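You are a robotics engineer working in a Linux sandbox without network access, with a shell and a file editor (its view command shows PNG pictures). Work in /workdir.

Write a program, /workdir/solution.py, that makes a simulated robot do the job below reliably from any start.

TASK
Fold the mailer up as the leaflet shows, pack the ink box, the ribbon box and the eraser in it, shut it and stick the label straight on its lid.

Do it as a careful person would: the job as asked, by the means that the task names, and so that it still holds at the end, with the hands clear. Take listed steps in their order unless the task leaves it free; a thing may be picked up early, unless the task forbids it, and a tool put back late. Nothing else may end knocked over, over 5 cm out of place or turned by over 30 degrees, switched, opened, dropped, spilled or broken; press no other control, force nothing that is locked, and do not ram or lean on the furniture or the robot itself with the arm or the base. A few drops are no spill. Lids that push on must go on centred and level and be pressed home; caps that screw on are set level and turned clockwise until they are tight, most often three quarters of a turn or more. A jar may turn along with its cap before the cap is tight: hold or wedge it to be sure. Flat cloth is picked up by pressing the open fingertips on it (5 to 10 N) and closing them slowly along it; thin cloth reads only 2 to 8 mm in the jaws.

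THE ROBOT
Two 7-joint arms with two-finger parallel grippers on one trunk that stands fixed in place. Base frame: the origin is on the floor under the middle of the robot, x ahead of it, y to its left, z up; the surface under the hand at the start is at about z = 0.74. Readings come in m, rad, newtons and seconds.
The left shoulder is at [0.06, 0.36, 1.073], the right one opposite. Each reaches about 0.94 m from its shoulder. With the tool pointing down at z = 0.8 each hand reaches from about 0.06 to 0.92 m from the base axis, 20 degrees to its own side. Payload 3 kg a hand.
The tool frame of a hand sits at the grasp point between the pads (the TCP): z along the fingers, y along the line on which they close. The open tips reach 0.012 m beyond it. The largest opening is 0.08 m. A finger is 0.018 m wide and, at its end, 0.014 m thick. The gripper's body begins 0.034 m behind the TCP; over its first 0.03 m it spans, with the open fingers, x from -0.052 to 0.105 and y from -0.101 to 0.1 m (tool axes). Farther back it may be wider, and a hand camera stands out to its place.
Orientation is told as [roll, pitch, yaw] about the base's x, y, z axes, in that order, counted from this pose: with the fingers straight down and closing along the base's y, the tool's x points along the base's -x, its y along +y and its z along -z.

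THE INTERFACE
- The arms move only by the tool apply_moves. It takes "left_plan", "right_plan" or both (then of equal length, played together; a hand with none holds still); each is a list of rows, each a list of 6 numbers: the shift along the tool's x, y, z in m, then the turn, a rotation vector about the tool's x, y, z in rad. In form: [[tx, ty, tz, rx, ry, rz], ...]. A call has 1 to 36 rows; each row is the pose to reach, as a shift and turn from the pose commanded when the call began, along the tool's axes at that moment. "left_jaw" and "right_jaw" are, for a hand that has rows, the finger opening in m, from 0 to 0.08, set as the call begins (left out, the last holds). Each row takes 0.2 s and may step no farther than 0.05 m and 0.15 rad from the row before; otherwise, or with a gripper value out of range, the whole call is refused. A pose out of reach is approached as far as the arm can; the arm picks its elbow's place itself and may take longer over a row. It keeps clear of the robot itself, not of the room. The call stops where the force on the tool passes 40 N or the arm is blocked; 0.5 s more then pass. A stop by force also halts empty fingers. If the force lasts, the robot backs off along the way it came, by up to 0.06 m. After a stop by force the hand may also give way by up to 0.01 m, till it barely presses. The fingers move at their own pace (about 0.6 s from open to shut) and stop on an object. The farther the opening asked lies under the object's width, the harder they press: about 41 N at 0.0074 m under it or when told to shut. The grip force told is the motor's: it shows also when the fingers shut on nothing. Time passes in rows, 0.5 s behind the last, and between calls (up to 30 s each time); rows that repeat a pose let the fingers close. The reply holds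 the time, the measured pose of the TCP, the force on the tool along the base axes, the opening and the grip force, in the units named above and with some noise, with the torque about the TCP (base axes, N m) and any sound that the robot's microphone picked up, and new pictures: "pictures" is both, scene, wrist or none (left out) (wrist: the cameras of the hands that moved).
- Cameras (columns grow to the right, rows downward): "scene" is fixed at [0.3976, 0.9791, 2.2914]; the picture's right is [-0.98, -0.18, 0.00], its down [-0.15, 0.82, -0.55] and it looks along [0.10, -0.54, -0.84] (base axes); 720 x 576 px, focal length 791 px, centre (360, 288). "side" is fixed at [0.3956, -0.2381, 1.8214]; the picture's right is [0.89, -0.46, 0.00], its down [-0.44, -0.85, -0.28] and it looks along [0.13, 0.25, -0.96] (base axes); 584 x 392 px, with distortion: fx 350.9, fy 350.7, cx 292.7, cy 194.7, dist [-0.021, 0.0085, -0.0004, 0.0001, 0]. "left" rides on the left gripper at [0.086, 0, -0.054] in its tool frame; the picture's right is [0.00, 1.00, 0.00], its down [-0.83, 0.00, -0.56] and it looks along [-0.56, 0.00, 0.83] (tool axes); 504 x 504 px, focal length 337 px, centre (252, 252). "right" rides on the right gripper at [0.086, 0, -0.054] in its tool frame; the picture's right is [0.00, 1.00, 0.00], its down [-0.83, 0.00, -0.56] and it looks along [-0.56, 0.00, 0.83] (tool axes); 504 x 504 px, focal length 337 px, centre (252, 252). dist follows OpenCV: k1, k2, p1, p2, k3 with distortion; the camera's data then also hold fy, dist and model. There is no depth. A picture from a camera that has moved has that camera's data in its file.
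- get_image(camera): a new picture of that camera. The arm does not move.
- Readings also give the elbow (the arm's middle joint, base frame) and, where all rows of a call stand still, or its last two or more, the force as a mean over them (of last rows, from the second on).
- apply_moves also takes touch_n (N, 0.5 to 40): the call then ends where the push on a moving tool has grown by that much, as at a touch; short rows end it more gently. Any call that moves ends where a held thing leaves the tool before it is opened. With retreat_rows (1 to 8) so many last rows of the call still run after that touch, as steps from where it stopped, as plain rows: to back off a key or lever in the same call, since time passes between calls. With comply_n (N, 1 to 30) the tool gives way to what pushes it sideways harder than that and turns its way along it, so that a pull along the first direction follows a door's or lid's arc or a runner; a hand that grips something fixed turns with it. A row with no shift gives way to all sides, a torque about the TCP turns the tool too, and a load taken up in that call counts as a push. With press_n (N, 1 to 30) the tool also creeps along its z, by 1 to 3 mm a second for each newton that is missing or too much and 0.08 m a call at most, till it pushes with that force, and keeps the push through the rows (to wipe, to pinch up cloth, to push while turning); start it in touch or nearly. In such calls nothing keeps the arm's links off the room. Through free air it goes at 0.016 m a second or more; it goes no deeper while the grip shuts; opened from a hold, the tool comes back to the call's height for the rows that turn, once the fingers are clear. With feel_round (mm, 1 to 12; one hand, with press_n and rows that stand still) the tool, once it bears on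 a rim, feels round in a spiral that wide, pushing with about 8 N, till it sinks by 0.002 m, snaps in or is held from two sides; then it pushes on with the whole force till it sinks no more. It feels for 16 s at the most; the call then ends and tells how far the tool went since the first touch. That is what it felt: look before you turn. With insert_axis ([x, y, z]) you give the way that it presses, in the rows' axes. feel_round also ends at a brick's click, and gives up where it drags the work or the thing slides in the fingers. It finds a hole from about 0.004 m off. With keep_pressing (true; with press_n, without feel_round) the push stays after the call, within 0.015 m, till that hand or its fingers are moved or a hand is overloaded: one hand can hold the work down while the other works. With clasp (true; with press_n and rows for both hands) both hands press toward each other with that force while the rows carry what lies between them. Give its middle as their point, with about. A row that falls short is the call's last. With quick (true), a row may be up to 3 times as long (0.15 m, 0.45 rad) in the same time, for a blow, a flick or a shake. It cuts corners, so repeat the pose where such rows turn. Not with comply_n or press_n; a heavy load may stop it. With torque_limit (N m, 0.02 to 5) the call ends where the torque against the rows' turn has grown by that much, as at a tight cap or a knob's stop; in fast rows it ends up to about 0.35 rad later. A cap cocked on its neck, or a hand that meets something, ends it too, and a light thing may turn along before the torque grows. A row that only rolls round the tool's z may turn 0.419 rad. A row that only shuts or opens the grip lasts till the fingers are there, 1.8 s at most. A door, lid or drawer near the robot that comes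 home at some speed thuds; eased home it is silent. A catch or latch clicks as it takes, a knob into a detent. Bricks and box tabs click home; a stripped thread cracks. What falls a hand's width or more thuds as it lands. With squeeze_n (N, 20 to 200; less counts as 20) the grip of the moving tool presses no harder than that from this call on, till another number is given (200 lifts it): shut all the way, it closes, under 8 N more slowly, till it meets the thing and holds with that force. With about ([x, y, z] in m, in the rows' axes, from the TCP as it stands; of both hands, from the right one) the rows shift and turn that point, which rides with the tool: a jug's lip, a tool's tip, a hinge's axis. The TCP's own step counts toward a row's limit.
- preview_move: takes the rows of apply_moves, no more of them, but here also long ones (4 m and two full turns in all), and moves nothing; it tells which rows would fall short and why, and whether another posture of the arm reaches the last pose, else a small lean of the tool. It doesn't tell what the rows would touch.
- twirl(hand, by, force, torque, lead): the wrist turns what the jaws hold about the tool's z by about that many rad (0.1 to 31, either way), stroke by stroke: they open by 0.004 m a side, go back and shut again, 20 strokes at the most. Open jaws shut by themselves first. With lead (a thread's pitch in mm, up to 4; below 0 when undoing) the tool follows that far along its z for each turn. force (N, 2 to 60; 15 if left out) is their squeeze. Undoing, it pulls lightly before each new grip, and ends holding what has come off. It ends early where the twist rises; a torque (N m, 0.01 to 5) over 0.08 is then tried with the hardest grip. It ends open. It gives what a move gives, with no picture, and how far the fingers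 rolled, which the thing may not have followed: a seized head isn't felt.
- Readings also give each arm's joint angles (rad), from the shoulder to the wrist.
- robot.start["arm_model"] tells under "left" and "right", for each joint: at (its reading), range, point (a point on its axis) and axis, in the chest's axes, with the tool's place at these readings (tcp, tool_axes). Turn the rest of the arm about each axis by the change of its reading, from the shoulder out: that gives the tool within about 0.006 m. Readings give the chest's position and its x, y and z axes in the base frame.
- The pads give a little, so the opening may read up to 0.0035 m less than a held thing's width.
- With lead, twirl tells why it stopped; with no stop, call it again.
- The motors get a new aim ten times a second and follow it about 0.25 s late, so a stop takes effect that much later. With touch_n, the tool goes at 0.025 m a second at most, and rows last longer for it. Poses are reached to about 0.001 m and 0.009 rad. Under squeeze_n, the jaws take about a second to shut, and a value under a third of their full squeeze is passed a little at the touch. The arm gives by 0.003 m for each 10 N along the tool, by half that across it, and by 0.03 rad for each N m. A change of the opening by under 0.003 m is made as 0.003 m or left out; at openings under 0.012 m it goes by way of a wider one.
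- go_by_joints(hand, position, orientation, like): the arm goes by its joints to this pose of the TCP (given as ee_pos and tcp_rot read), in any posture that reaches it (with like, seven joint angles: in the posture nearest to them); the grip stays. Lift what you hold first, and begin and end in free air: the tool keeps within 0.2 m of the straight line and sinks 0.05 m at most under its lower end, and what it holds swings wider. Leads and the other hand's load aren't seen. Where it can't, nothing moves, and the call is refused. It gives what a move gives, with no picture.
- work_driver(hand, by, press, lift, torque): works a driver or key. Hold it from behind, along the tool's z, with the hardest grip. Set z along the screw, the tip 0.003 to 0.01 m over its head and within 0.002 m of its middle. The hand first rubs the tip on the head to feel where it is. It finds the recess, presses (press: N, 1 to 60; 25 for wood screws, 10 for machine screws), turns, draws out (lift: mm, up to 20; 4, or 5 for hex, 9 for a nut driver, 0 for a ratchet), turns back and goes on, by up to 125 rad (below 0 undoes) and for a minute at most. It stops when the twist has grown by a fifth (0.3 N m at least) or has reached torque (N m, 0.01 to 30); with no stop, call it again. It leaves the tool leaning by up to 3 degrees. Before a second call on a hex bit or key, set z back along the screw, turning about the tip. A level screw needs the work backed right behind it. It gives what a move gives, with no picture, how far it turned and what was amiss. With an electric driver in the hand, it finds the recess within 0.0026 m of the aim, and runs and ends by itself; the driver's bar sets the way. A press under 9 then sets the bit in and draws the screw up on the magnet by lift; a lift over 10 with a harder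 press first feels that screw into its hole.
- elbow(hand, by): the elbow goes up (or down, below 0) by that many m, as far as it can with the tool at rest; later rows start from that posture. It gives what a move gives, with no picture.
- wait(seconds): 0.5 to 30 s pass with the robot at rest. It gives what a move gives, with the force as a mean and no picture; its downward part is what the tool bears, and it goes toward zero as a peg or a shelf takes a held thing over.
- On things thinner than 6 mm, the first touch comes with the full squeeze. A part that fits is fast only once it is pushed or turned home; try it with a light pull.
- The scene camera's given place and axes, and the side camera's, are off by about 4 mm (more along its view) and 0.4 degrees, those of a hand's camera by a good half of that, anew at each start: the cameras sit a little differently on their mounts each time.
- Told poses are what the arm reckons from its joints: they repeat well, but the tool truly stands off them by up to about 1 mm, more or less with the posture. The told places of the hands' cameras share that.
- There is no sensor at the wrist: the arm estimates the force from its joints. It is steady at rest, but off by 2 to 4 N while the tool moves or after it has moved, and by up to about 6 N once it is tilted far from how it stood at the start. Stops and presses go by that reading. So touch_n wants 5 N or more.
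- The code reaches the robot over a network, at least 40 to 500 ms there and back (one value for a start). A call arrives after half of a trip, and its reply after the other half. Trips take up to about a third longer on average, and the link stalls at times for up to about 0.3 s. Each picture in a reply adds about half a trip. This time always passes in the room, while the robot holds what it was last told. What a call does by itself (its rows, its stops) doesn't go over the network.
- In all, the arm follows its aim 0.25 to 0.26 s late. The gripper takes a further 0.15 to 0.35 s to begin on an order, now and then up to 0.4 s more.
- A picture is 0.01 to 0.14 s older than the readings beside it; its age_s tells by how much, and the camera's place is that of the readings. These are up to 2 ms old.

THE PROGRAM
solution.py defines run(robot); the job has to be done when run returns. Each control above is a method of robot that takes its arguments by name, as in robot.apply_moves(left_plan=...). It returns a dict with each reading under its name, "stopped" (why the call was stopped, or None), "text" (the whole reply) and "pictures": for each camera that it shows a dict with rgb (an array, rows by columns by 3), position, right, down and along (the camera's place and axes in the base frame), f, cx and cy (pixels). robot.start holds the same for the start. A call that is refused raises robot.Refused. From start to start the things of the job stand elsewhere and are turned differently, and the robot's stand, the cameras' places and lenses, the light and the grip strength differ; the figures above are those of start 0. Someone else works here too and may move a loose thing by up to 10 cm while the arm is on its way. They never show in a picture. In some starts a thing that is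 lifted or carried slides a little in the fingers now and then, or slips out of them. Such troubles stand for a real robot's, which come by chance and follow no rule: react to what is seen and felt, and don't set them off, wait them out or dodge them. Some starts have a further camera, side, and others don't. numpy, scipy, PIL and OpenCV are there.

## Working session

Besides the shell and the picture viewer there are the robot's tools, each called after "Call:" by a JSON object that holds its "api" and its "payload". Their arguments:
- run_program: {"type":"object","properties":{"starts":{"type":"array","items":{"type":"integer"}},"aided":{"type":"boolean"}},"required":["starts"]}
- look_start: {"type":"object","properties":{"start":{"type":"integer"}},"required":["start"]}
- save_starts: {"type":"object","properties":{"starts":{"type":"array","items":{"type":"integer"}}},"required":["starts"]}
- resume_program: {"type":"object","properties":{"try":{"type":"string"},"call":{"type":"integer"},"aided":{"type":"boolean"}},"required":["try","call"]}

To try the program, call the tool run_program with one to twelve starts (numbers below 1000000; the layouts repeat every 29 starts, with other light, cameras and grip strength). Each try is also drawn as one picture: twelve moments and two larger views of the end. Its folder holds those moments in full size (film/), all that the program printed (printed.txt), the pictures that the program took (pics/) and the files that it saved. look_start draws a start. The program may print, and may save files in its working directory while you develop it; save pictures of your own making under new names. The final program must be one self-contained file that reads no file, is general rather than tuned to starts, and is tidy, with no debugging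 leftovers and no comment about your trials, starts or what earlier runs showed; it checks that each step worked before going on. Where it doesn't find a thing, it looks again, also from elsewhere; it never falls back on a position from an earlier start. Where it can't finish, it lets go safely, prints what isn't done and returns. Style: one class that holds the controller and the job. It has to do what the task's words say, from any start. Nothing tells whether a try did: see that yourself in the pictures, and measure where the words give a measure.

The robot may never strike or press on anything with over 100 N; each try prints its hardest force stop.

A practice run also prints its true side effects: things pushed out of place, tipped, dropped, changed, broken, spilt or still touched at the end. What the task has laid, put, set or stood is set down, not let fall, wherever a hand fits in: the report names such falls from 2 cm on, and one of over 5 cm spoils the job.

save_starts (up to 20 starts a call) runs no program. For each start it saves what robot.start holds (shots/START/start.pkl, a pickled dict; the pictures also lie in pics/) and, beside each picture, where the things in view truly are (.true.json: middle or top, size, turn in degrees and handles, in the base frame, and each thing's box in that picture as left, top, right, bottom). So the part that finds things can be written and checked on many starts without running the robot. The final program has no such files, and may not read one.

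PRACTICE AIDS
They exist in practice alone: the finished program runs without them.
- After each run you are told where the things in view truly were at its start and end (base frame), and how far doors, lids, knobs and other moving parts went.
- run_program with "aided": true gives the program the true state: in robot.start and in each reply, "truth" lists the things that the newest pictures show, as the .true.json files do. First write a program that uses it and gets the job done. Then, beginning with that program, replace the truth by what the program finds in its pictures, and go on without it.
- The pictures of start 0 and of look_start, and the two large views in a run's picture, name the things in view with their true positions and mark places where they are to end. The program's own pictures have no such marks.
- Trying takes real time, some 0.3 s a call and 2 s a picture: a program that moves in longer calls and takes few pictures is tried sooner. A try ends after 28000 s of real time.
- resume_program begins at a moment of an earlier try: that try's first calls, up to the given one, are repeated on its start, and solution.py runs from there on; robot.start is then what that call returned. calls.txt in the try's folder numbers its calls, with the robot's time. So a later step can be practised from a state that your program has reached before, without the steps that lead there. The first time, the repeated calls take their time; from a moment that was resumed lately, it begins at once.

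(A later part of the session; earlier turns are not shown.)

```bash
cd /workdir; cat src/a_head.py src/b_motion.py src/g_job.py
```

```text
"""Folds the mailer, packs it, shuts it and labels it.

Lengths are in mm and angles in degrees. A hand's pose is a 4x4 matrix with the tool's axes
and its origin between the fingertips. The mailer's frame has its origin under the middle of
the base panel, y toward the lid and z up.
"""
import re

import cv2
import numpy as np
from scipy.optimize import least_squares
from scipy.spatial.transform import Rotation

TABLE = 740.0
TIP = 12.0
PIXEL = 0.5
HANDS = ('left', 'right')
SIGN = {'left': -1, 'right': 1}
PARTNER = {'left': 'right', 'right': 'left'}
SHOULDER = {name: np.array([60, -360 * sign, 1073]) for name, sign in SIGN.items()}
WRIST = 219
DOWN = np.diag([1.0, -1.0, -1.0])
CAMERA = np.array([86.0, 0.0, -54.0 - TIP])
CAMERA_AXIS = np.array([-0.56, 0.0, 0.83])

CARD = 3.0
# name: parent, direction away from the hinge, the hinge's place in that direction, outline when flat
MIDDLE_PANELS = {
    'base': (None, None, None, [(93.3, -51.5), (93.3, 51.5)]),
    'front': ('base', (0, -1), 51.5, [(90, -107.5), (90, -51.5)]),
    'back': ('base', (0, 1), 51.5, [(90, 51.5), (90, 108.3)]),
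    'lid': ('back', (0, 1), 108.3, [(82, 108.3), (82, 208)]),
    'tuck': ('lid', (0, 1), 208, [(76.5, 208), (76.5, 236), (74.5, 244.5), (70, 250.5), (62, 255.5), (54, 257)]),
}
EAR = [(90, 54), (132.5, 54), (136, 58), (136, 89), (113, 103.5), (90, 105)]
SIDE_PANELS = {
    'front ear': ('front', 90, [(x, -y) for x, y in EAR]),
    'back ear': ('back', 90, EAR),
    'wing': ('lid', 82, [(82, 110), (90, 111.5), (99, 116), (108, 123.5), (120, 138), (128.5, 152), (128.5, 183), (82, 199)]),
    'outer': ('base', 93.3, [(93.3, -52.5), (150.4, -52.5), (150.4, 52.5), (93.3, 52.5)]),
    'ridge': ('outer', 150.4, [(150.4, -48.5), (157.1, -48.5), (157.1, 48.5), (150.4, 48.5)]),
    'inner': ('ridge', 157.1, [(157.1, -48.3), (210, -45.7), (210, 45.7), (157.1, 48.3)]),
}
PANELS = {name: (parent, out, hinge, np.array(half + [(-x, y) for x, y in half[::-1]]))
          for name, (parent, out, hinge, half) in MIDDLE_PANELS.items()}
PANELS.update({f'{side} {name}': (parent if parent in MIDDLE_PANELS else f'{side} {parent}', (sign, 0), hinge,
                                  np.array(outline) * [sign, 1])
               for side, sign in SIGN.items() for name, (parent, hinge, outline) in SIDE_PANELS.items()})
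HINGES = list(PANELS)[1:]
ITEMS = {'ink box': (72, 44, 18), 'ribbon box': (76, 40, 17), 'eraser': (66, 30, 17)}
# item: its place (x, y) in the tray, and the roll and height of the fingertips that lay it there
SLOTS = {'ink box': (-40, 4, 12, 15), 'ribbon box': (42, 4, -12, 15), 'eraser': (2, 8, 0, 21)}
FEEDER = 59
AIR = (560, -300, TABLE + 230)

CELL = 5
GRID = np.stack(np.meshgrid(np.arange(100, 1050, CELL), np.arange(-700, 750, CELL), [TABLE], indexing='ij'), -1)[:, :, 0]
# What the hands sweep while they fold, in the mailer's frame: near the table, and lower than an item.
WORK_ZONE = [(90, -135), (305, -50), (305, 20), (250, 200), (125, 305), (25, 315)]
LOW_ZONE = [(90, -140), (280, -50), (280, 20), (150, 200), (40, 290)]
BEHIND_LID = [(170, 100), (170, 400)]
HAND_OUTLINE = np.array([(x, y, -44) for x in (-26, 0, 26) for y in np.linspace(-102, 102, 9)]
                        + [(x, y, -55) for x in (-53, 65, 106) for y in (-19, 19)])


def cos(degrees):
    return np.cos(np.radians(degrees))


def sin(degrees):
    return np.sin(np.radians(degrees))


def spin(vector):
    """The turn given by a rotation vector in rad."""
    return cv2.Rodrigues(np.asarray(vector, float))[0]


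def rot(axis, degrees):
    """The turn about the axis 'x', 'y' or 'z'."""
    return spin(np.radians(degrees) * np.eye(3)['xyz'.index(axis)])


def pose(point, turn=np.eye(3), at=(0, 0, 0)):
    """The pose with this turn whose own point `at` lies at `point`."""
    matrix = np.eye(4)
    matrix[:3, :3] = turn
    matrix[:3, 3] = np.asarray(point, float) - turn @ np.asarray(at, float)
    return matrix


def hand(azimuth, lean=0, roll=0):
    """Fingers down, camera toward `azimuth`; the body leans that way and rolls to its left."""
    return rot('z', azimuth) @ rot('y', lean) @ rot('x', -roll) @ DOWN


def flat(x, y, yaw):
    """A frame on the table."""
    return pose([x, y, TABLE], rot('z', yaw))


def polar(radius, degrees, across=0):
    """The point at `radius` along a ray and `across` behind it (clockwise)."""
    return np.array([radius * cos(degrees) + across * sin(degrees), radius * sin(degrees) - across * cos(degrees)])


def raised(target, height):
    return pose([0, 0, height]) @ target


def at_least(target, height):
    """The pose, raised to this height over the table if it is lower."""
    return raised(target, max(TABLE + height - target[2, 3], 0))


def heading(matrix):
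    return np.degrees(np.arctan2(matrix[1, 0], matrix[0, 0]))


def corners(*spans):
    return np.stack(np.meshgrid(*spans), -1).reshape(-1, len(spans))


def apply(matrix, points):
    return np.asarray(points, float) @ matrix[:3, :3].T + matrix[:3, 3]


def climb(score, place, steps):
    """The frame in the plane of `place` with the best score nearby, by ever smaller shifts and turns."""
    for step in steps:
        moves = [pose([x, y, 0], rot('z', yaw)) for x, y, yaw in step * np.r_[np.eye(3), -np.eye(3)]]
        for _ in range(15):
            best = max([place] + [place @ move for move in moves], key=score)
            if best is place:
                break
            place = best
    return place


def wrap(degrees, period=360):
    return (degrees + period / 2) % period - period / 2


class MailerJob:
    """The controller of both arms and the job that they do."""

    def __init__(self, robot):
        self.robot = robot
        self.reading = robot.start
        self.aim = {name: self.measured(name) for name in HANDS}
        self.jaw = {}
        self.mount = {name: np.eye(4) for name in HANDS}
        self.grey = {}
        self.brown = {name: np.array([0.23, -0.015]) for name in HANDS}
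        self.base = None
        self.main, self.other = 'right', 'left'
        self.items = {}
        self.label = self.grip = self.edge = self.room = self.footing = None
        self.label_grips = [(0, 0), (0, -25), (180, 0), (180, -35), (180, -50), (0, -45)]
        self.angle = dict.fromkeys(HINGES, 0.0)
        self.creased = set()
        self.ajar = False

    # ---------------------------------------------------------------- moving

    def measured(self, name):
        turn = Rotation.from_euler('xyz', self.reading[name + '_tcp_rot']).as_matrix() @ hand(180)
        return pose(1000 * np.array(self.reading[name + '_ee_pos']), turn, (0, 0, -TIP))

    def rows(self, name, poses):
        """The poses as rows of apply_moves."""
        shift = pose([0, 0, -TIP])
        start = np.linalg.inv(self.aim[name] @ shift)
        steps = [start @ target @ shift for target in poses]
        return [[*(step[:3, 3] / 1000).tolist(), *Rotation.from_matrix(step[:3, :3]).as_rotvec().tolist()]
                for step in steps]

    def subdivide(self, paths, step, turn):
        """Paths of equal length whose rows are at most `step` mm and `turn` degrees apart."""
        legs = max(len(path) for path in paths.values())
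        paths = {name: [self.aim[name], *path, *[path[-1]] * (legs - len(path))] for name, path in paths.items()}
        result = {name: [] for name in paths}
        for leg in range(legs):
            ends = {name: (path[leg], path[leg + 1]) for name, path in paths.items()}
            turns = {name: Rotation.from_matrix(a[:3, :3].T @ b[:3, :3]) for name, (a, b) in ends.items()}
            count = max(max(np.linalg.norm(b[:3, 3] - a[:3, 3]) / step, np.degrees(turns[name].magnitude()) / turn)
                        for name, (a, b) in ends.items())
            count = int(np.ceil(count - 1e-6))
            for name, (a, b) in ends.items():
                for part in np.arange(1, count + 1) / count:
                    result[name].append(pose(a[:3, 3] + part * (b[:3, 3] - a[:3, 3]),
                                             a[:3, :3] @ (turns[name] ** part).as_matrix()))
        return result

    def move(self, paths, step=30, turn=7, rest=1, jaw=None, patient=True, **options):
        """Takes the hands through their poses. Returns whether a touch that was asked for ended it.
        Card that slips under a finger gives a jolt that stops both arms; after one such stop they go on."""
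        paths = {name: path + [paths[name][-1]] * (rest + (not path)) for name, path in self.subdivide(paths, step, turn).items()}
        orders = {}
        for name in paths:
            if jaw not in (None, self.jaw.get(name)):
                self.jaw[name], orders[name + '_jaw'] = jaw, jaw / 1000
        while any(paths.values()):
            plans = {name: self.rows(name, path[:22]) for name, path in paths.items()}
            count = len(next(iter(plans.values())))
            self.reading = self.robot.apply_moves(**{name + '_plan': rows for name, rows in plans.items()},
                                                  **orders, **options)
            stop = self.reading['stopped']
            if not stop and 'out of reach' not in self.reading['text']:
                orders = {}
                self.aim.update({name: path[count - 1] for name, path in paths.items()})
                paths = {name: path[count:] for name, path in paths.items()}
                continue
            before, self.aim = self.aim, {name: self.measured(name) for name in HANDS}
            if orders:
                self.jaw.update(dict.fromkeys(paths))
            if not stop:
                raise RuntimeError('a pose is out of reach')
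            if 'as was asked' in stop:
                return True
            if 'left the tool' not in stop:
                if not patient or max(np.linalg.norm(self.reading[name + '_wrist_force']) for name in HANDS) > 25:
                    raise RuntimeError(stop)
                patient = False
            for name in before.keys() - paths.keys():
                if np.linalg.norm((before[name] - self.aim[name])[:3, 3]) > 2:
                    self.move({name: [before[name]]}, step=3, patient=False)
            row = re.search(r'row (\d+)', stop)
            count = max(int(row.group(1)) - 2, 0) if row else count - 1
            return self.move({name: path[count:] for name, path in paths.items()}, step, turn, 4, jaw, patient, **options)
        return False

    def settle(self, targets, **options):
        """Moves through free air and takes up what the hands stand off their aim."""
        self.move({name: [target] for name, target in targets.items()}, step=20, rest=2, **options)
        self.aim.update({name: self.measured(name) for name in targets})

    @staticmethod
    def twist(name, target):
        """The hand's heading, counted outward from straight ahead, in the range that its wrist can turn through."""
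        side = np.cross(target[:3, 1], [0, 0, -1])
        return wrap(-SIGN[name] * np.degrees(np.arctan2(side[1], side[0])) - 125) + 125

    @staticmethod
    def wrist_room(name, target):
        """How much nearer to the shoulder the wrist could come in this pose."""
        offset = apply(target, (0, 0, -WRIST)) - SHOULDER[name]
        along = offset @ target[:3, 2]
        return np.hypot(along, np.sqrt(offset @ offset - along ** 2) - 88) - 211

    def roomy(self, name, target):
        """The pose, shifted ahead as far as it takes to keep the wrist off the shoulder."""
        while self.wrist_room(name, target) < 8:
            target = pose([2, 0, 0]) @ target
        return target

    def glide(self, name, path, step=40, **options):
        """Moves a hand through free air, swerving from the path where that passes too near the shoulder."""
        way = [self.roomy(name, row) for row in self.subdivide({name: path}, step, 8)[name]]
        self.move({name: way or [self.aim[name]]}, step=1.2 * step, turn=8.1, **options)

    def travel(self, name, target, height=110, jaw=None):
        """Goes up, out to its own side, along while it turns the way round that the wrist allows, in and down.
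        An arm that has wound itself up on the way is unwound high above the table."""
        start, sign, via = self.aim[name], SIGN[name], []
        twists = self.twist(name, start), self.twist(name, target)
        if np.linalg.norm((target - start)[:2, 3]) > 25 or np.ptp(twists) > 20:
            first, last = (at_least(end, height) for end in (start, target))
            out, back = (pose([0, -sign * max(sign * (end - self.aim[PARTNER[name]])[1, 3] + 280, 0), 0]) @ end
                         for end in (first, last))
            halfway = [pose((out + back)[:3, 3] / 2, hand(-sign * np.mean(twists)))] * int(np.ptp(twists) > 140)
            aloft = pose([530, -sign * max(380, -sign * back[1, 3]), TABLE + 340], back[:3, :3])
            upright = back[2, 2] < -cos(32)
            try:
                self.glide(name, [first, out, *halfway, back], rest=0, jaw=jaw)
                wound = upright and (np.abs(self.reading[name + '_joint angles'])[[2, 4]] > (1.3, 2)).any()
                if wound:
                    self.glide(name, [at_least(back, 340), aloft], rest=0)
            except RuntimeError as trouble:
                lowest = 60 if 'at its end' in self.reading['text'] else 115
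                wound = 'out of reach' in str(trouble) and self.aim[name][2, 3] > TABLE + lowest
                if not wound:
                    raise
            if wound:
                self.straighten(name, aloft)
                self.glide(name, [at_least(back, 340), back], rest=0)
            elif upright:
                self.straighten(name)
            via = [last]
        self.glide(name, [*via, target], step=30, rest=2, jaw=jaw)
        self.aim[name] = self.measured(name)

    def in_turn(self, middle):
        """The hands in the order in which they can part: first the one that is farthest across the `middle` (y)."""
        return sorted(HANDS, key=lambda name: SIGN[name] * (middle - self.aim[name][1, 3]))

    def withdraw(self, name):
        side = -SIGN[name]
        self.travel(name, pose([480, side * (380 + max(side * self.base[1, 3], 0)), 1040], hand(180)), height=200)

    def straighten(self, name, goal=None):
        """Brings the elbow up and a little outward, away from the other arm; the hand ends at `goal`, or where it is."""
        target, joints = self.aim[name] if goal is None else goal, np.array(self.reading[name + '_joint angles'])
        x, y = (apply(target, (0, 0, -WRIST)) - SHOULDER[name])[:2]
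        bearing = SIGN[name] * np.arctan2(y, x)
        like = np.array([bearing - 0.2, joints[1], 0.2, joints[3], 0, max(joints[5], 0.5),
                         np.radians(self.twist(name, target) - 180) + bearing])
        if goal is None and abs(joints[2] - like[2]) < 0.25:
            return
        angles = Rotation.from_matrix(target[:3, :3] @ hand(180).T).as_euler('xyz')
        try:
            self.reading = self.robot.go_by_joints(hand=name, position=(apply(target, (0, 0, -TIP)) / 1000).tolist(),
                                                   orientation=angles.tolist(), like=like.tolist())
        except self.robot.Refused:
            return
        self.aim[name] = self.measured(name)

    def recover(self, trouble):
        """Sets down what is carried, lets go and lifts both hands after a step has failed."""
        print('trouble:', trouble)
        self.aim = {name: self.measured(name) for name in HANDS}
        for name in HANDS:
            try:
                if self.reading[name + '_opening'] > 0.02 and self.jaw.get(name) == 0:
                    self.move({name: [raised(self.aim[name], TABLE + 5 - self.aim[name][2, 3])]}, step=5, touch_n=6)
                if self.aim[name][2, 3] < TABLE + 150:
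                    self.let_go(name, 20)
            except RuntimeError as further:
                print('trouble:', further)

    def viewpoint(self, target, turn, distance):
        """The pose from which the hand's camera looks at `target`."""
        return pose(target, turn, CAMERA + distance * CAMERA_AXIS)


    # ---------------------------------------------------------------- the job

    def ensure(self, step, check, tries=4):
        """Does a step, and does it again until the check finds that it has worked."""
        for _ in range(tries):
            self.attempt(step)
            if self.persist(check):
                return
        raise RuntimeError('the step did not work')

    def attempt(self, action):
        """Does something that may fail."""
        try:
            action()
        except RuntimeError as trouble:
            self.recover(trouble)

    def persist(self, action):
        """What the action returns, after a second go if there was trouble."""
        try:
            return action()
        except RuntimeError as trouble:
            self.recover(trouble)
        return action()

    def prepare(self):
        self.make_room()
        if not (self.persist(self.calibrate) or self.calibrate()):
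            raise RuntimeError('the blank does not look as it should')

    def raise_walls(self):
        flaps = ['lid', 'tuck']
        self.ensure(self.fold_front, lambda: self.inspect({'front': 68}) < 20)
        self.ensure(self.fold_back, lambda: self.inspect({'back': 60}, ['front', *flaps]) < 15)
        self.ensure(self.crease_front, lambda: self.inspect({'front': 86}, ['back', *flaps, 'left front ear', 'right front ear']) < 7)

    def turn_ears_in(self):
        for side in HANDS:
            ears = {f'{side} front ear': 75, f'{side} back ear': 75}
            self.ensure(lambda: self.fold_ears(side), lambda: self.inspect(ears, ['front', 'back', 'lid', 'tuck']) < 14)

    def roll_sides(self):
        for side in ('right', 'left'):
            self.ensure(lambda: self.fold_side(side), lambda: self.side_latched(side))

    def pack_items(self):
        for item in ITEMS:
            for _ in range(5):
                self.attempt(lambda: self.pack(item))
                self.persist(lambda: self.locate(item))
                if self.seated(item):
                    break
            if not self.in_tray(item):
                raise RuntimeError(f'the {item} could not be packed')
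        self.persist(lambda: self.inspect({}, ['lid', 'tuck']))

    def shut_lid(self):
        flaps = {'left wing': 95, 'right wing': 95, 'tuck': 54}
        self.ensure(self.fold_lid_flaps, lambda: self.inspect(flaps, ['lid']) < 12 and len(self.creased) == 2)
        self.ensure(self.shut, lambda: self.inspect({'lid': 90}) < 10)
        if self.ajar:
            raise RuntimeError('something keeps the lid from going home')

    def stick_label(self):
        self.ensure(self.peel_label, self.label_held)
        self.attempt(self.lay_label)
        self.ensure(self.rub_label, self.labelled, tries=2)

    def work(self):
        """Does the whole job, or as much of it as can be done."""
        steps = [self.prepare, self.raise_walls, self.turn_ears_in, self.roll_sides, self.pack_items, self.shut_lid,
                 self.stick_label]
        try:
            while steps:
                steps[0]()
                steps.pop(0)
            for name in HANDS:
                self.withdraw(name)
        except (RuntimeError, self.robot.Refused) as trouble:
            self.recover(trouble)
        print('not done: ' + ', '.join(step.__name__.replace('_', ' ') for step in steps) if steps else 'done')


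def run(robot):
    MailerJob(robot).work()
```

```bash
cd /workdir; cat src/f_finish.py; cat dev/n1.py; cat dev/arms.py
```

```text
    # ---------------------------------------------------------------- packing and shutting

    def carry(self, name, way_in):
        """Takes a held item, low over the table where that is free, to the hand's side of the mailer and along the way in."""
        here, sign = self.aim[name], SIGN[name]
        x, y, z = apply(np.linalg.inv(self.base), here[:3, 3])
        beside = self.base @ pose([250 * sign, 0, z], hand(-90))
        path = [here, pose(apply(self.base, (sign * max(sign * x, 250), y, z)), here[:3, :3]), pose(beside[:3, 3], here[:3, :3])]
        way = np.linspace([step[:3, 3] for step in path[:-1]], [step[:3, 3] for step in path[1:]], 12)
        path.append(pose(beside[:3, 3], hand(-sign * (self.twist(name, here) + self.twist(name, beside)) / 2)))
        height = 26 if self.lookup(self.room, way[2:]).min() > 60 else 85
        self.glide(name, [raised(step, height) for step in (*path, beside)], step=30, rest=0)
        self.go(name, *way_in, step=40, rest=2)

    def locate(self, item):
        """Looks into the tray for the item; where it isn't there, looks for it all over the table."""
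        name = self.packer(item)
        self.withdraw(PARTNER[name])
        self.travel(name, self.base @ self.viewpoint((0, 10, 0), hand(-90, -20), 310), height=210, jaw=80)
        views = self.look([name])
        self.fit(views, ['lid'])
        for shift in (0, 90, -90, None):
            found = self.find_item(views, item)
            if found is not None:
                self.items[item] = found
                self.mark('%s at %s %.0f' % (item, (np.linalg.inv(self.base) @ found)[:2, 3].round(), heading(np.linalg.inv(self.base) @ found)))
                return
            if shift is not None:
                views = self.overview(shift)
        raise RuntimeError(f'the {item} was not found')

    def in_tray(self, item):
        return (abs(self.local(self.items[item])[:2, 3]) < (85, 50)).all()

    def seated(self, item):
        """Whether the item lies in its place, clear of where the wings and the tuck flap will go."""
        place = self.local(self.items[item])
        return abs(wrap(heading(place) - 90, 180)) < 15 and (abs(place[:2, 3] - SLOTS[item][:2]) < (12, 11)).all()

    def regrip(self, name, item):
        """Takes an item in the tray by its upper edges. One that lies against a side wall is first pried off it: the jaws
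        open with one finger on its top while the other one pushes the wall away."""
        for _ in range(3):
            x, y = self.local(self.items[item])[:2, 3]
            if abs(x) < 41 or item == 'eraser':
                break
            side = np.sign(x)
            self.approach(name, pose([side * min(abs(x), 54), np.clip(y, -15, 20), 34], hand(-90, 0, -6 * side)), height=210, jaw=0)
            self.feel(name, (0, 0, -1), 5, first=8, stiffness=2.5, limit=22)
            self.nudge(name, (-18 * side, 0, 2), jaw=42, step=3, rest=4)
            self.lift(name, 60)
            self.locate(item)
        place = self.local(self.items[item])
        turn = hand(np.clip(wrap(heading(place) + 90, 180), -12, 12) - 90, 0, -np.clip(place[0, 3] / 4, -12, 12))
        target = pose([place[0, 3], np.clip(place[1, 3], -15, 20), 15], turn)
        self.approach(name, target @ pose([0, 0, -70]), height=210, jaw=ITEMS[item][1] + 9)
        self.go(name, target @ pose([0, 0, -28]), step=15, rest=0)
        self.go(name, target, step=4, touch_n=7)
        self.move({name: [self.aim[name]]}, jaw=0, rest=5)
        return np.linalg.inv(place) @ target if self.holds(name, ITEMS[item][1]) else None

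    def packer(self, item):
        return 'left' if self.items[item][1, 3] > self.base[1, 3] else 'right'

    def pack(self, item):
        """Lays the item on the tray's floor: the boxes at its ends, the eraser between them."""
        self.lead('right')
        name, inside = self.packer(item), self.in_tray(item)
        x, y, roll, height = SLOTS[item]
        self.withdraw(PARTNER[name])
        grip = self.regrip(name, item) if inside else self.pick(name, item)
        if grip is None:
            raise RuntimeError(f'the {item} was not caught')

        def over(across, rise):
            return pose([across, y, height + rise], hand(-90, 0, roll), (np.linalg.inv(grip)[0, 3], 0, 0))

        side, clear = SIGN[name], 80 - height + abs(roll) / 4
        if inside:
            self.go(name, raised(self.local(self.aim[name]), 22), over(0.7 * x, 28), step=8)
        else:
            self.carry(name, [over(190 * side, 28), over(150 * side, clear), over(0.7 * x, clear), over(0.7 * x, clear - 1),
                              over(0.7 * x, 30)])
        if not self.holds(name, ITEMS[item][1]):
            raise RuntimeError(f'the {item} has slipped out')
        self.go(name, over(0.8 * x, 12), over(x, 4), over(x, 0), step=4, touch_n=7)
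        self.let_go(name, 8)

    @staticmethod
    def on_lid(x, inside, along, turn, at=(0, 0, 0)):
        """A pose by the upright lid: `inside` in front of it and `along` above its hinge."""
        return pose([x, 52 - inside, 58.3 + along], turn, at)

    def pinch_wing(self, side, behind):
        """Sweeps a wing forward from `behind` the upright lid and pinches it flat against the lid."""
        self.lead(side)

        def back(x, inside, azimuth=25):
            return self.on_lid(x, inside, 52, hand(azimuth, 60), (-9, 36, 0))

        def astride(x, inside, azimuth, along):
            return self.on_lid(x, inside, along, hand(azimuth, 60), (-9, 0, 0))

        self.approach(side, pose([200, 80, 230], hand(0, 30)), height=230, jaw=44)
        self.go(side, raised(back(125, -behind), 100), back(121, -behind))
        self.go(side, back(121, -3), step=15, rest=0)
        self.go(side, *[back(*polar(40 - angle / 25, angle, 1.5) + (82, 0), np.interp(angle, [20, 80], [25, 0]))
                        for angle in range(10, 91, 10)], step=10, rest=0)
        self.go(side, self.on_lid(74, 23, 54, hand(25, 60), (-9, 22, 0)), step=5)
        self.go(side, astride(66, 11, 12, 60), jaw=26, step=5, rest=2)
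        self.go(side, astride(58, 11, 0, 68), step=5)
        self.go(side, astride(58, 1, 0, 68), jaw=0, rest=4)
        if not 3.2 < 1000 * self.reading[side + '_opening'] < 9:
            raise RuntimeError(f'the {side} wing was not caught')
        self.creased.add(side)

    def release_wing(self, side):
        self.lead(side)
        self.nudge(side, (0, 0, 3), jaw=30, rest=4)
        self.go(side, *[self.on_lid(x, 1, along, hand(0, 60), (-9, 0, 0)) for x, along in ((70, 68), (125, 100), (150, 140))], step=15)

    def fold_tuck(self):
        """Sweeps the tuck flap forward, only a little past square: its spring is what will keep the lid shut."""
        def finger(angle):
            return self.on_lid(5, *polar(40, angle, 1.5)[::-1] + (0, 99.7), hand(0), (0, 34, 0))

        def beside(x):
            return self.on_lid(x, -15, 139, hand(0), (0, 34, 0))

        self.go('right', pose([170, -40, 200], hand(0)), pose([170, 110, 200], hand(0)), beside(75), beside(5), jaw=40)
        self.go('right', *map(finger, range(0, 91, 5)), rest=0)
        self.go('right', self.on_lid(5, 12, 92, hand(0)), self.on_lid(5, 12, 88, hand(0)), step=3, rest=2)
        self.go('right', self.on_lid(5, 18, 125, hand(0)), self.on_lid(5, 18, 165, hand(0)))

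    def hold_rim(self):
        """The right hand presses the tray down by its side wall, clear of the lid's way."""
        self.lead('right')
        self.approach('right', pose([90, -5, 68], hand(0, 40), (-4, 0, 0)), height=220, jaw=56)
        self.hold_down('right', 19)

    def fold_lid_flaps(self):
        """Creases both wings and the tuck flap. The right hand holds the tray until the left one holds the lid; while
        there is room for its palm in front of the lid, that is the lid's stop."""
        def over_front(y, z):
            return pose([66, y, z], hand(0, 8))

        self.lead('right')
        self.withdraw('left')
        if self.angle['tuck'] < 15:
            self.approach('right', over_front(-51.5, 110), height=200, jaw=50)
            self.pinch_front('right', over_front(-51.5, 28), 4)
            leave = [over_front(-51.5, 28), over_front(-62, 80)]
        else:
            self.approach('right', pose([89, -38, 70], hand(-90, 15)), height=220, jaw=0)
            self.hold_down('right', 19)
            leave = [pose([0, 0, rise]) @ self.local(self.measured('right')) for rise in (1, 20)]
        self.pinch_wing('left', 65)
        self.lead('right')
        self.go('right', leave[0], jaw=30, rest=4)
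        self.go('right', leave[1], pose([130, -70, 110], hand(0, 8)))
        self.feel('left', (0, 0, -1), 11, first=4, stiffness=3, limit=14)
        self.fold_tuck()
        self.pinch_wing('right', 15)
        self.release_wing('right')
        self.release_wing('left')
        self.angle['lid'] = -8

    def shut(self):
        """The left jaws straddle lid and tuck flap: the rear finger brings the lid forward, the front one bends the flap
        in behind the front wall and, once it is seen to stay there, the rear one presses the lid home."""
        gap, hinge = 70, np.array([50, 58.3])

        def on_top(lid, along, roll):
            return pose([0, *hinge + polar(along, 90 + lid, 1.5)], rot('x', roll) @ hand(180, 8), (0, gap / 2, 0))

        def on_flap(lid, tuck, clear):
            roll = lid + np.degrees(np.arcsin((29 * sin(tuck) - 1.5 * cos(tuck) + 1.5 + clear) / gap)) - 90
            point = hinge + polar(99.7, 90 + lid) + polar(29, 90 + lid + tuck, 1.5)
            return pose([0, *point], rot('x', roll) @ hand(180, 8), (0, -gap / 2, 0))

        first = [on_top(lid, np.interp(lid, [0, 52], [87, 82]), np.interp(lid, [25, 52], [-25, -17]))
                 for lid in np.linspace(min(self.angle['lid'], 45) - 7, 52, 10)]
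        self.hold_rim()
        self.approach('left', raised(first[0], 60), height=220, jaw=gap)
        self.go('left', *first, step=12)
        self.go('left', *[on_flap(*step) for step in ((52, 57, 0), (53, 70, 1), (55, 85, 1), (56, 100, 1), (56, 112, 0), (58, 117, 0))],
                step=3)
        for step in ((62, 117, -1), (67, 112, -1), (72, 106, -1), (72, 88, 1)):
            self.go('left', on_flap(*step), step=2, rest=2)
        self.go('left', on_top(50, 40, 0), on_top(45, 60, -3), step=6)
        self.angle.update({'left wing': 95, 'right wing': 95})
        views = self.look()
        inside = {'lid': 72, 'tuck': 103}
        states = [inside] + [{'lid': lid, 'tuck': tuck} for lid in (35, 45, 55, 65) for tuck in (45, 60)]
        self.mark('tuck %s' % [int(self.overlap(views, self.base, state)) for state in states])
        if max(states, key=lambda state: self.overlap(views, self.base, state)) is not inside:
            raise RuntimeError('the tuck flap did not stay behind the front wall')
        self.go('left', on_top(62, 72, -3), *[on_top(lid, 72, -3) for lid in (70, 80, 88, 95)], step=2.5, rest=2)
        self.ajar = self.tip('left')[2] > 64
        self.lift('right', 60)
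        self.lift('left', 60)
        self.angle.update({'left wing': 90, 'right wing': 90, 'tuck': 90})
from arms import *
np.set_printoptions(suppress=True,linewidth=200)
print(ML[3].round(2).tolist())
for place in((376,150),(412,170),(446,136),(365,80)):
    B=flat(*place,-90)
    for ll in(8,0,-5):
        T=B@pose([-66,-51.5,24],hand(180,ll))
        for q3 in(0.2,0.6,1.0,1.3,1.6):
            q,e,L=solve('left',T,q3)
            w=apply(np.linalg.inv(B),L[5]); el=apply(np.linalg.inv(B),L[3])
            print(place,ll,q.round(2),'e%.3f'%e,'wrist',w.round(),'elbow',el.round())
from ik import *
ML,MR=model('left'),model('right')
def solve(name,T,q3):
    M=ML if name=='left' else MR; sign=SIGN[name]
    x,y=(apply(T,(0,0,-WRIST))-SHOULDER[name])[:2]; b=sign*np.arctan2(y,x)
    side=np.cross(T[:3,1],[0,0,-1]); tw=wrap(-sign*np.degrees(np.arctan2(side[1],side[0]))-125)+125
    q=np.array([b-q3,0.2,q3,2.4,0,0.5,np.radians(tw-180)+b])
    for k in range(4):
        rg=M[3].copy(); rg[2]=q3-1e-3,q3+1e-3
        for i in range(60):
            F,J,ps=fkj(M,q); e=np.r_[(T-F)[:3,3]/300,Rotation.from_matrix(T[:3,:3]@F[:3,:3].T).as_rotvec()]
            J=J.copy(); J[:,2]=0; d=J.T@np.linalg.solve(J@J.T+1e-4*np.eye(6),e); q=np.clip(q+d*min(1,.3/abs(d).max()),rg[:,0],rg[:,1])
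    return q,np.linalg.norm(e),np.r_[ps,[apply(T,(0,0,-112))],[apply(T,(0,0,-50))]]
def dist(A,B):
    a=np.linspace(A[:-1],A[1:],12); b=np.linspace(B[:-1],B[1:],12)
    d=np.linalg.norm(a[:,:,None,None]-b[None,None],axis=-1); i=np.unravel_index(d.argmin(),d.shape); return d.min(),i[1],i[3]
def astride(x,z,roll,at=(0,0,0),lean=-12): return pose([x,-15,z],rot('y',roll)@hand(-90,lean),at)
def pinched(angle,top=14,lean=-12):
    roll=np.interp(angle,[10,70],[0,top]); return astride(*polar(63.8,angle)+polar(20.5,90+roll)+(93.3,1.5),-roll,lean=lean)
def mir(P): return np.diag([-1,1,1,1])@P@np.diag([1,-1,1,1])
if __name__=='__main__':
    np.set_printoptions(suppress=True,linewidth=200)
    for place in((376,150),(412,170),(477,175),(470,40)):
        B=flat(*place,-90)
        for ll in(8,16):
          for q3l in(0.2,0.6):
            qL,eL,L=solve('left',B@pose([-66,-51.5,24],hand(180,ll)),q3l)
            o=f'{place} lean{ll} q3l{q3l} {qL.round(1)} e{eL:.2f}'
            for P,q3 in((pinched(62),.5),(pinched(76),.5),(pinched(76),.9),(astride(95,50,35,(0,-40,0)),.8)):
                qR,eR,R=solve('right',B@P,q3); d=dist(L,R); o+=' | %.0f L%d R%d'%d
            print(o)
        print(L.round()[3:].tolist()); print(R.round()[3:].tolist())
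```

```bash
cd /workdir; cat src/d_table.py
```

```text
    # ---------------------------------------------------------------- the table

    @staticmethod
    def cells(points):
        """The map's column and row at these points."""
        return (np.asarray(points)[..., 1::-1] - GRID[0, 0, 1::-1]) / CELL

    def lookup(self, chart, points):
        column, row = np.moveaxis(np.round(self.cells(points)).astype(int), -1, 0)
        return chart[row.clip(0, chart.shape[0] - 1), column.clip(0, chart.shape[1] - 1)]

    @staticmethod
    def distances(mask):
        """The distance of each cell from the mask, negative inside it."""
        mask = np.uint8(mask)
        return CELL * (cv2.distanceTransform(1 - mask, cv2.DIST_L2, 5) - cv2.distanceTransform(mask, cv2.DIST_L2, 5))

    def footprint(self, places):
        """The cells that the flat blank covers in any of these frames."""
        mask = np.zeros(GRID.shape[:2], np.uint8)
        for place in places:
            for name in PANELS:
                self.paint(mask, self.cells(self.panel_corners({name: place}, name, 0)))
        return mask

    def item_outline(self, item):
        length, width, _ = ITEMS[item]
        return apply(self.items[item], corners(np.linspace(-length, length, 5) / 2, np.linspace(-width, width, 3) / 2, [0]))

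    def overview(self, shift=0):
        """Views of the whole table from above."""
        views = []
        for x, y, lean in ((400, 280, -28), (540, 150, -20)):
            for name in self.in_turn(shift):
                self.travel(name, pose([x, shift - y * SIGN[name], 1250], hand(180, lean), CAMERA), jaw=80)
            views += self.look()
        return views

    def find_blank(self, views):
        """Locates the flat blank anywhere on the table."""
        pixels = [self.project(view, GRID) for view in views]
        seen = sum(self.sample(view['clear'], at) for view, at in zip(views, pixels))
        card = sum(self.sample((2 * view['card'] - 1) * view['clear'], at) for view, at in zip(views, pixels))
        card = (card / np.maximum(seen, 1)).astype(np.float32)
        best, middle = -np.inf, 56
        for yaw in range(0, 360, 4):
            template = self.footprint([flat(*GRID[middle, middle, :2], yaw)])[:2 * middle + 1, :2 * middle + 1]
            score = cv2.filter2D(card, -1, template / template.sum(), borderType=cv2.BORDER_CONSTANT)
            if score.max() > best:
                best, self.base = score.max(), flat(*GRID.reshape(-1, 3)[score.argmax(), :2], yaw)
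        if best < 0.5:
            return False
        for name in HANDS:
            own = [view for view in views if view['hand'] == name]
            frames = self.panel_frames(self.base, self.angle)
            tints = np.concatenate([view['tint'][cv2.erode(self.silhouette(view, frames) & view['clear'],
                                                           np.ones((15, 15), np.uint8)) > 0] for view in own])
            if len(tints) > 500:
                self.brown[name] = np.median(tints, axis=0)
            for view in own:
                view['card'] = self.cardness(view)
        self.fit(views, windows=(12, 12, 8, 8))
        return True

    def chart(self, views):
        """Maps the table's near edge, the distance from things that must not be touched, and the distance
        from where the table is not free."""
        bare = np.zeros(GRID.shape[:2], np.uint8)
        for view in views:
            neutral = np.linalg.norm(cv2.blur(view['tint'], (5, 5)), axis=2) < 0.04
            light = view['light'] / np.median(view['light'][neutral & (view['clear'] > 0)])
            even = cv2.morphologyEx(np.log(light), cv2.MORPH_GRADIENT, np.ones((3, 3), np.uint8)) < 0.12
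            mask = np.uint8(neutral & even & (light > 0.5) & (light < 1.4)) & view['clear']
            _, labels, stats, _ = cv2.connectedComponentsWithStats(cv2.erode(mask, np.ones((5, 5), np.uint8)), connectivity=4)
            mask = np.uint8((stats[:, cv2.CC_STAT_AREA] > 2500)[labels] & (labels > 0))
            bare |= self.sample(cv2.dilate(mask, np.ones((7, 7), np.uint8)), self.project(view, GRID))
        loose = self.footprint([self.base])
        for item in self.items:
            self.paint(loose, self.cells(self.item_outline(item)))
        free = bare | cv2.dilate(loose, np.ones((7, 7), np.uint8))
        share = free[:, abs(GRID[0, :, 1]) < 450].mean(1) - 0.65
        first = np.cumsum(share[GRID[:, 0, 0] < 550][::-1])[::-1].argmax()
        self.edge = GRID[first, 0, 0]
        free[:first + 2] = 1
        blocked = cv2.morphologyEx(1 - free, cv2.MORPH_OPEN, np.ones((4, 4), np.uint8))
        _, regions = cv2.connectedComponents(1 - blocked, connectivity=4)
        blocked = regions != self.lookup(regions, self.base[:3, 3])
        blocked[GRID[..., 0] < 150] = True
        self.room = self.distances(blocked)
        self.footing = self.distances(blocked | (GRID[..., 0] < self.edge))

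    def survey(self):
        """Finds the flat blank, the items and the free table; looks from elsewhere if one is missing."""
        for shift in (0, 90, -90):
            views = self.overview(shift)
            found = {item: self.find_item(views, item) for item in ITEMS}
            if self.find_blank(views) and all(place is not None for place in found.values()):
                self.items, self.label = found, self.spot_label(views)
                return self.chart(views)
        raise RuntimeError('the blank and the three items were not all found')

    def rim(self, places):
        """Points along the flat blank's edge for each of the places (x, y, yaw)."""
        contour = max(cv2.findContours(self.footprint([flat(500, 0, 0)]), cv2.RETR_EXTERNAL, cv2.CHAIN_APPROX_NONE)[0],
                      key=len)[::3, 0]
        return self.spread(GRID[contour[:, 1], contour[:, 0], :2] - (500, 0), places)

    @staticmethod
    def spread(points, places):
        """The mailer's points (x, y) in the world for each of the places (x, y, yaw)."""
        x, y, yaw = np.moveaxis(np.asarray(places, float)[..., None], -2, 0)
        u, v = np.transpose(points)
        return np.stack([x + u * cos(yaw) - v * sin(yaw), y + u * sin(yaw) + v * cos(yaw)], -1)

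    def work_place(self):
        """Where to fold: lid away from the robot, the hands' sweep clear, the front wall on the table."""
        places = corners(np.arange(330, 600, 5), np.arange(-40, 180, 5), [-90])
        zone = np.array(WORK_ZONE + [(-x, y) for x, y in WORK_ZONE[::-1]])
        zone = np.linspace(zone, np.roll(zone, 1, 0), 12).reshape(-1, 2)
        zone = np.r_[zone, 0.8 * zone, 0.6 * zone]
        clearance = self.lookup(self.room, self.spread(zone, places)).min(1)
        cost = (np.maximum(15 - clearance, 0) / 2) ** 2 + (np.maximum(self.edge + 140 - places[:, 0], 0) / 3) ** 2
        cost += (((places[:, :2] - (470, 20)) / (25, 40)) ** 2).sum(1)
        return places[cost.argmin()].astype(float)

    def route(self, goal):
        """Places that take the blank to the goal: slide, turn about its middle, slide."""
        middle = [(0, 45)]
        start = np.array([*self.base[:2, 3], heading(self.base)])
        ends = self.spread(middle, [start, goal])[:, 0]
        pivots = np.r_[ends, corners(np.arange(self.edge + 90, 720, 20), np.arange(-160, 280, 20))]
        short = wrap(goal[2] - start[2])
        best, lowest = None, np.inf
        for turn in (short, short - 360 * np.sign(short)):
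            steps = np.linspace(0, 1, 2 + int(abs(turn) / 5))
            yaws = start[2] + turn * np.r_[np.zeros(12), steps, np.ones(12)]
            centres = np.concatenate([np.linspace(ends[0], pivots, 12, endpoint=False), [pivots] * len(steps),
                                      np.linspace(pivots, ends[1], 13)[1:]]).swapaxes(0, 1)
            routes = np.dstack([centres - self.spread(middle, np.c_[0 * yaws, 0 * yaws, yaws])[:, 0],
                                np.broadcast_to(yaws, centres.shape[:2])])
            clearance = self.lookup(self.room, self.rim(routes)).min(2)
            cost = (np.maximum(25 - clearance, 0) ** 2).sum(1) + 2 * abs(turn)
            cost += np.linalg.norm(np.diff(centres, axis=1), axis=2).sum(1)
            if cost.min() < lowest:
                best, lowest = routes[cost.argmin()], cost.min()
        moving = np.r_[True, abs(np.diff(best, axis=0)).max(1) > 1e-6]
        return best[moving]

    def swept(self, route):
        """The distance from all that the blank and the fingers will pass over, and from where the lid will bar the arm."""
        mask = self.footprint([flat(*place) for place in route])
        for zone in (LOW_ZONE, BEHIND_LID):
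            self.paint(mask, self.cells(self.spread(zone + [(-x, y) for x, y in zone], route[-1])))
        return self.distances(mask)

    def comfort(self, name, target):
        """How far (mm or degrees) a pose with the fingers about down is from the limits of reach and of the wrist."""
        offset = (apply(target, (0, 0, -WRIST)) - SHOULDER[name])[:2]
        twist = self.twist(name, target) + SIGN[name] * np.degrees(np.arctan2(offset[1], offset[0]))
        return min(795 - np.linalg.norm(offset), self.wrist_room(name, raised(target, 25)), 290 - twist, twist)

    def clearance(self, target):
        """How far the hand's outline is from things that must not be touched; the tray is one, once it stands."""
        outline = apply(target, HAND_OUTLINE)
        beyond = abs(apply(np.linalg.inv(self.base), outline)[:, :2] - (0, 35)) - (115, 90)
        return min(self.lookup(self.room, outline).min(), beyond.max(1).min() if self.angle['back'] > 45 else np.inf)

    def pins(self, route):
        """Fingertip poses in two opposite corners between ear and side flap, and how many places of the route
        they can take the blank through."""
        frames = [flat(*place) for place in route]
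        options = []
        for across, along in ((1, 1), (1, -1), (-1, 1), (-1, -1)):
            choices = {}
            for name in HANDS:
                corner = SIGN[name] * np.array([across, along, 0])
                choices[name] = []
                for azimuth, lean in corners((0, 90, 180, 270), (0, 20)):
                    half = np.array([14, 9, 0] if azimuth % 180 else [9, 14, 0])
                    pin = pose(corner * (137, 53.5, 0) + (0, 0, 1.9), rot('y', -corner[0] * lean)) @ pose(corner * half, hand(azimuth))
                    path = [frame @ pin for frame in frames]
                    margins = [min(self.clearance(target), self.comfort(name, target),
                                   -SIGN[name] * (target[1, 3] - frame[1, 3]) - 20) for target, frame in zip(path, frames)]
                    margins = np.minimum.accumulate(margins)
                    jumps = abs(np.diff([self.twist(name, target) for target in path], prepend=self.twist(name, path[0])))
                    margins[np.cumsum(jumps > 90) > 0] = -1
                    choices[name].append((margins, lean, pin, corner))
            for left in choices['left']:
                for right in choices['right']:
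                    count = int((np.minimum(left[0], right[0]) > 0).sum())
                    ease = min(left[0][max(count - 1, 0)], 40) + min(right[0][max(count - 1, 0)], 40)
                    strain = sum(abs(self.twist(name, frames[count // 2] @ pin) - 150) / 200 + lean
                                 for name, (_, lean, pin, _) in zip(HANDS, (left, right)))
                    options.append((count + ease / 10 - strain, count, {'left': left[2:], 'right': right[2:]}))
        return max((option for option in options if option[1] > 1), key=lambda option: option[0], default=(0, 0, None))[1:]

    def slide_blank(self, route):
        """Cages the blank between two shut fingertips and takes it along the route as far as the arms allow."""
        count, pins = self.pins(route)
        if not count:
            raise RuntimeError('no room to take hold of the blank')
        outside = {name: pose(corner * 9) @ pin for name, (pin, corner) in pins.items()}
        for name in HANDS:
            self.travel(name, self.base @ raised(outside[name], 90), jaw=0)
        expected = self.base
        if self.fit(self.look(), calibrate=True) < 0.5 or np.linalg.norm((self.base - expected)[:2, 3]) > 15:
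            return
        self.settle({name: self.base @ raised(outside[name], 6) for name in HANDS})
        self.move({name: [self.base @ outside[name]] for name in HANDS}, step=1)
        self.move({name: [self.base @ pin] for name, (pin, _) in pins.items()}, step=4)
        frames = [flat(*place) for place in route[1:count]]
        self.move({name: [frame @ pin for frame in frames] for name, (pin, _) in pins.items()}, step=12, turn=3, rest=2)
        self.move({name: [frames[-1] @ outside[name], frames[-1] @ raised(outside[name], 10)] for name in HANDS}, step=6)

    # ---------------------------------------------------------------- the items

    def grip_pose(self, name, item, place, lengthwise=False):
        """The roomiest way to take the item, were it in this place: its margin, the pose and the opening that it will read."""
        length, width, _ = ITEMS[item]
        others = [self.item_outline(other) for other in self.items if other != item]
        options = []
        for azimuth in (0, 180, 90, 270)[:4 if lengthwise and length < 70 else 2]:
            span = length if azimuth % 180 else width
            for shift in (0, 12)[:1 if azimuth % 180 else 2]:
                target = place @ pose([0, 0, 6], hand(azimuth), (-shift, 0, 0))
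                fingers = apply(target, corners((-9, 9), np.array([-1, 1]) * (min(span + 22, 80) / 2 + 14), [0]))
                gap = min(np.linalg.norm((fingers[:, None] - other)[..., :2], axis=2).min() for other in others)
                margin = min(self.clearance(target), self.comfort(name, target), gap - 8, 20)
                options.append((margin - shift / 3 - 6 * (span == length) - abs(self.twist(name, target) - 150) / 60,
                                margin, target, span))
        return max(options, key=lambda option: option[0])[1:]

    def drag(self, name, item):
        """Draws an item that can't be gripped where it lies to where it can, with the shut fingertips on its top."""
        place, options = self.items[item], []
        others = np.array([self.items[other][:3, 3] for other in self.items if other != item])
        for bearing, distance, azimuth, lean in corners(range(0, 360, 30), (50, 80, 110, 140), (90, 180, 270), (20, 30)):
            way = np.array([cos(bearing), sin(bearing), 0])
            turn = rot('z', bearing) @ rot('y', lean) @ hand(azimuth - bearing)
            top = pose(place[:3, 3] - 11 * way + (0, 0, ITEMS[item][2] + 4), turn)
            there = pose(distance * way)
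            margin = min(self.grip_pose(name, item, there @ place)[0], self.lookup(self.footing, (there @ place)[:3, 3]) - 45,
                         *(min(self.comfort(name, end), self.lookup(self.room, apply(end, HAND_OUTLINE)).min())
                           for end in (top, there @ top)),
                         np.linalg.norm(others - place[:3, 3] - (distance + 40) * way, axis=1).min() - 90)
            low = min(apply(top, HAND_OUTLINE)[:, 2].min() - TABLE - 20, 0)
            options.append((margin + low - (distance + abs(azimuth - 180) + lean) / 10, top, there))
        _, top, there = max(options, key=lambda option: option[0])
        self.travel(name, raised(top, 12), height=210, jaw=0)
        self.lead('right')
        self.feel(name, (0, 0, -1), 7, first=11, stiffness=2.5, limit=25)
        self.move({name: [there @ self.aim[name]]}, step=6, rest=2)
        self.lift(name, 70)
        self.items[item] = there @ place

    def pick(self, name, item, lengthwise=False):
        """Takes the item from the table. Returns the hand's pose in the item's frame, or None if it wasn't caught."""
        for _ in range(4):
            if self.grip_pose(name, item, self.items[item], lengthwise)[0] < 3:
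                self.drag(name, item)
            _, target, _ = self.grip_pose(name, item, self.items[item], lengthwise)
            self.travel(name, raised(target, 85), height=210 if self.angle['back'] > 45 else 110, jaw=80)
            expected, found = self.items[item], self.find_item(self.look([name]), item)
            if found is None:
                return None
            self.items[item] = found
            if np.linalg.norm((found - expected)[:2, 3]) < 20:
                break
        _, target, span = self.grip_pose(name, item, self.items[item], lengthwise)
        if abs(wrap(heading(target) - heading(self.aim[name]))) > 20:
            self.travel(name, raised(target, 85))
        self.settle({name: raised(target, 25)}, jaw=min(span + 22, 80))
        if self.move({name: [target]}, step=5, touch_n=7) and self.aim[name][2, 3] > TABLE + 12:
            return None
        self.move({name: [target]}, rest=5, jaw=0)
        return np.linalg.inv(self.items[item]) @ target if self.holds(name, span) else None

    def holds(self, name, span):
        return abs(1000 * self.reading[name + '_opening'] - span) < 7

    def let_go(self, name, play=12):
        """Opens the jaws a little and lifts the hand off."""
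        self.move({name: [self.aim[name]]}, rest=4, jaw=min(round(1000 * self.reading[name + '_opening']) + play, 80))
        self.glide(name, [raised(self.aim[name], 70)], step=20)

    def park(self, item, swept):
        """Sets an item down where nothing will pass."""
        name = self.packer(item)
        self.withdraw(PARTNER[name])
        grip = self.pick(name, item, lengthwise=True)
        if grip is not None:
            here = self.aim[name]
            spots = GRID[::2, ::2].reshape(-1, 3)
            radius = np.linalg.norm(spots[:, :2] - SHOULDER[name][:2], axis=1)
            cost = np.linalg.norm(spots[:, :2] - here[:2, 3], axis=1) + 2 * np.maximum(abs(radius - 500) - 130, 0)
            cost += 40 * np.maximum(60 - self.lookup(swept, spots), 0) + 40 * np.maximum(65 - self.lookup(self.footing, spots), 0)
            for other in self.items.keys() - {item}:
                cost += 40 * np.maximum(105 - np.linalg.norm(spots[:, :2] - self.items[other][:2, 3], axis=1), 0)
            outline = apply(here, HAND_OUTLINE) - here[:3, 3]
            cost += 20 * np.maximum(20 - self.lookup(self.room, spots[:, None] + outline).min(1), 0)
            ways = np.linspace(here[:3, 3], spots, 10)[1:, :, None]
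            blocked = self.lookup(self.room, ways + outline).min((0, 2)) < 0
            best = (cost + 150 * blocked).argmin()
            there = pose([*spots[best, :2], here[2, 3]], here[:3, :3])
            lift = 90 if blocked[best] else 26
            self.glide(name, [raised(here, lift), raised(there, lift), raised(there, 8)], step=20)
            self.move({name: [raised(there, 0.5)]}, step=3, touch_n=6)
            self.items[item] = there @ np.linalg.inv(grip)
        self.let_go(name)

    def make_room(self):
        """Clears the items away and brings the blank to the place for folding."""
        goal = None
        for _ in range(10):
            self.persist(self.survey)
            wanted = self.work_place()
            if goal is None or abs(wanted - goal).max() > 30:
                goal = wanted
            arrived = abs(self.base[:2, 3] - goal[:2]).max() < 10 and abs(wrap(heading(self.base) - goal[2])) < 3
            route = self.route(goal)
            swept = self.swept(route)
            crowding = [item for item in ITEMS if self.lookup(swept, self.item_outline(item)).min() < (0 if arrived else 12)]
            if arrived and not crowding:
                return
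            for item in crowding:
                self.attempt(lambda: self.park(item, swept))
            if not crowding:
                self.attempt(lambda: self.slide_blank(route))
        raise RuntimeError('the blank could not be brought to a clear place')
```

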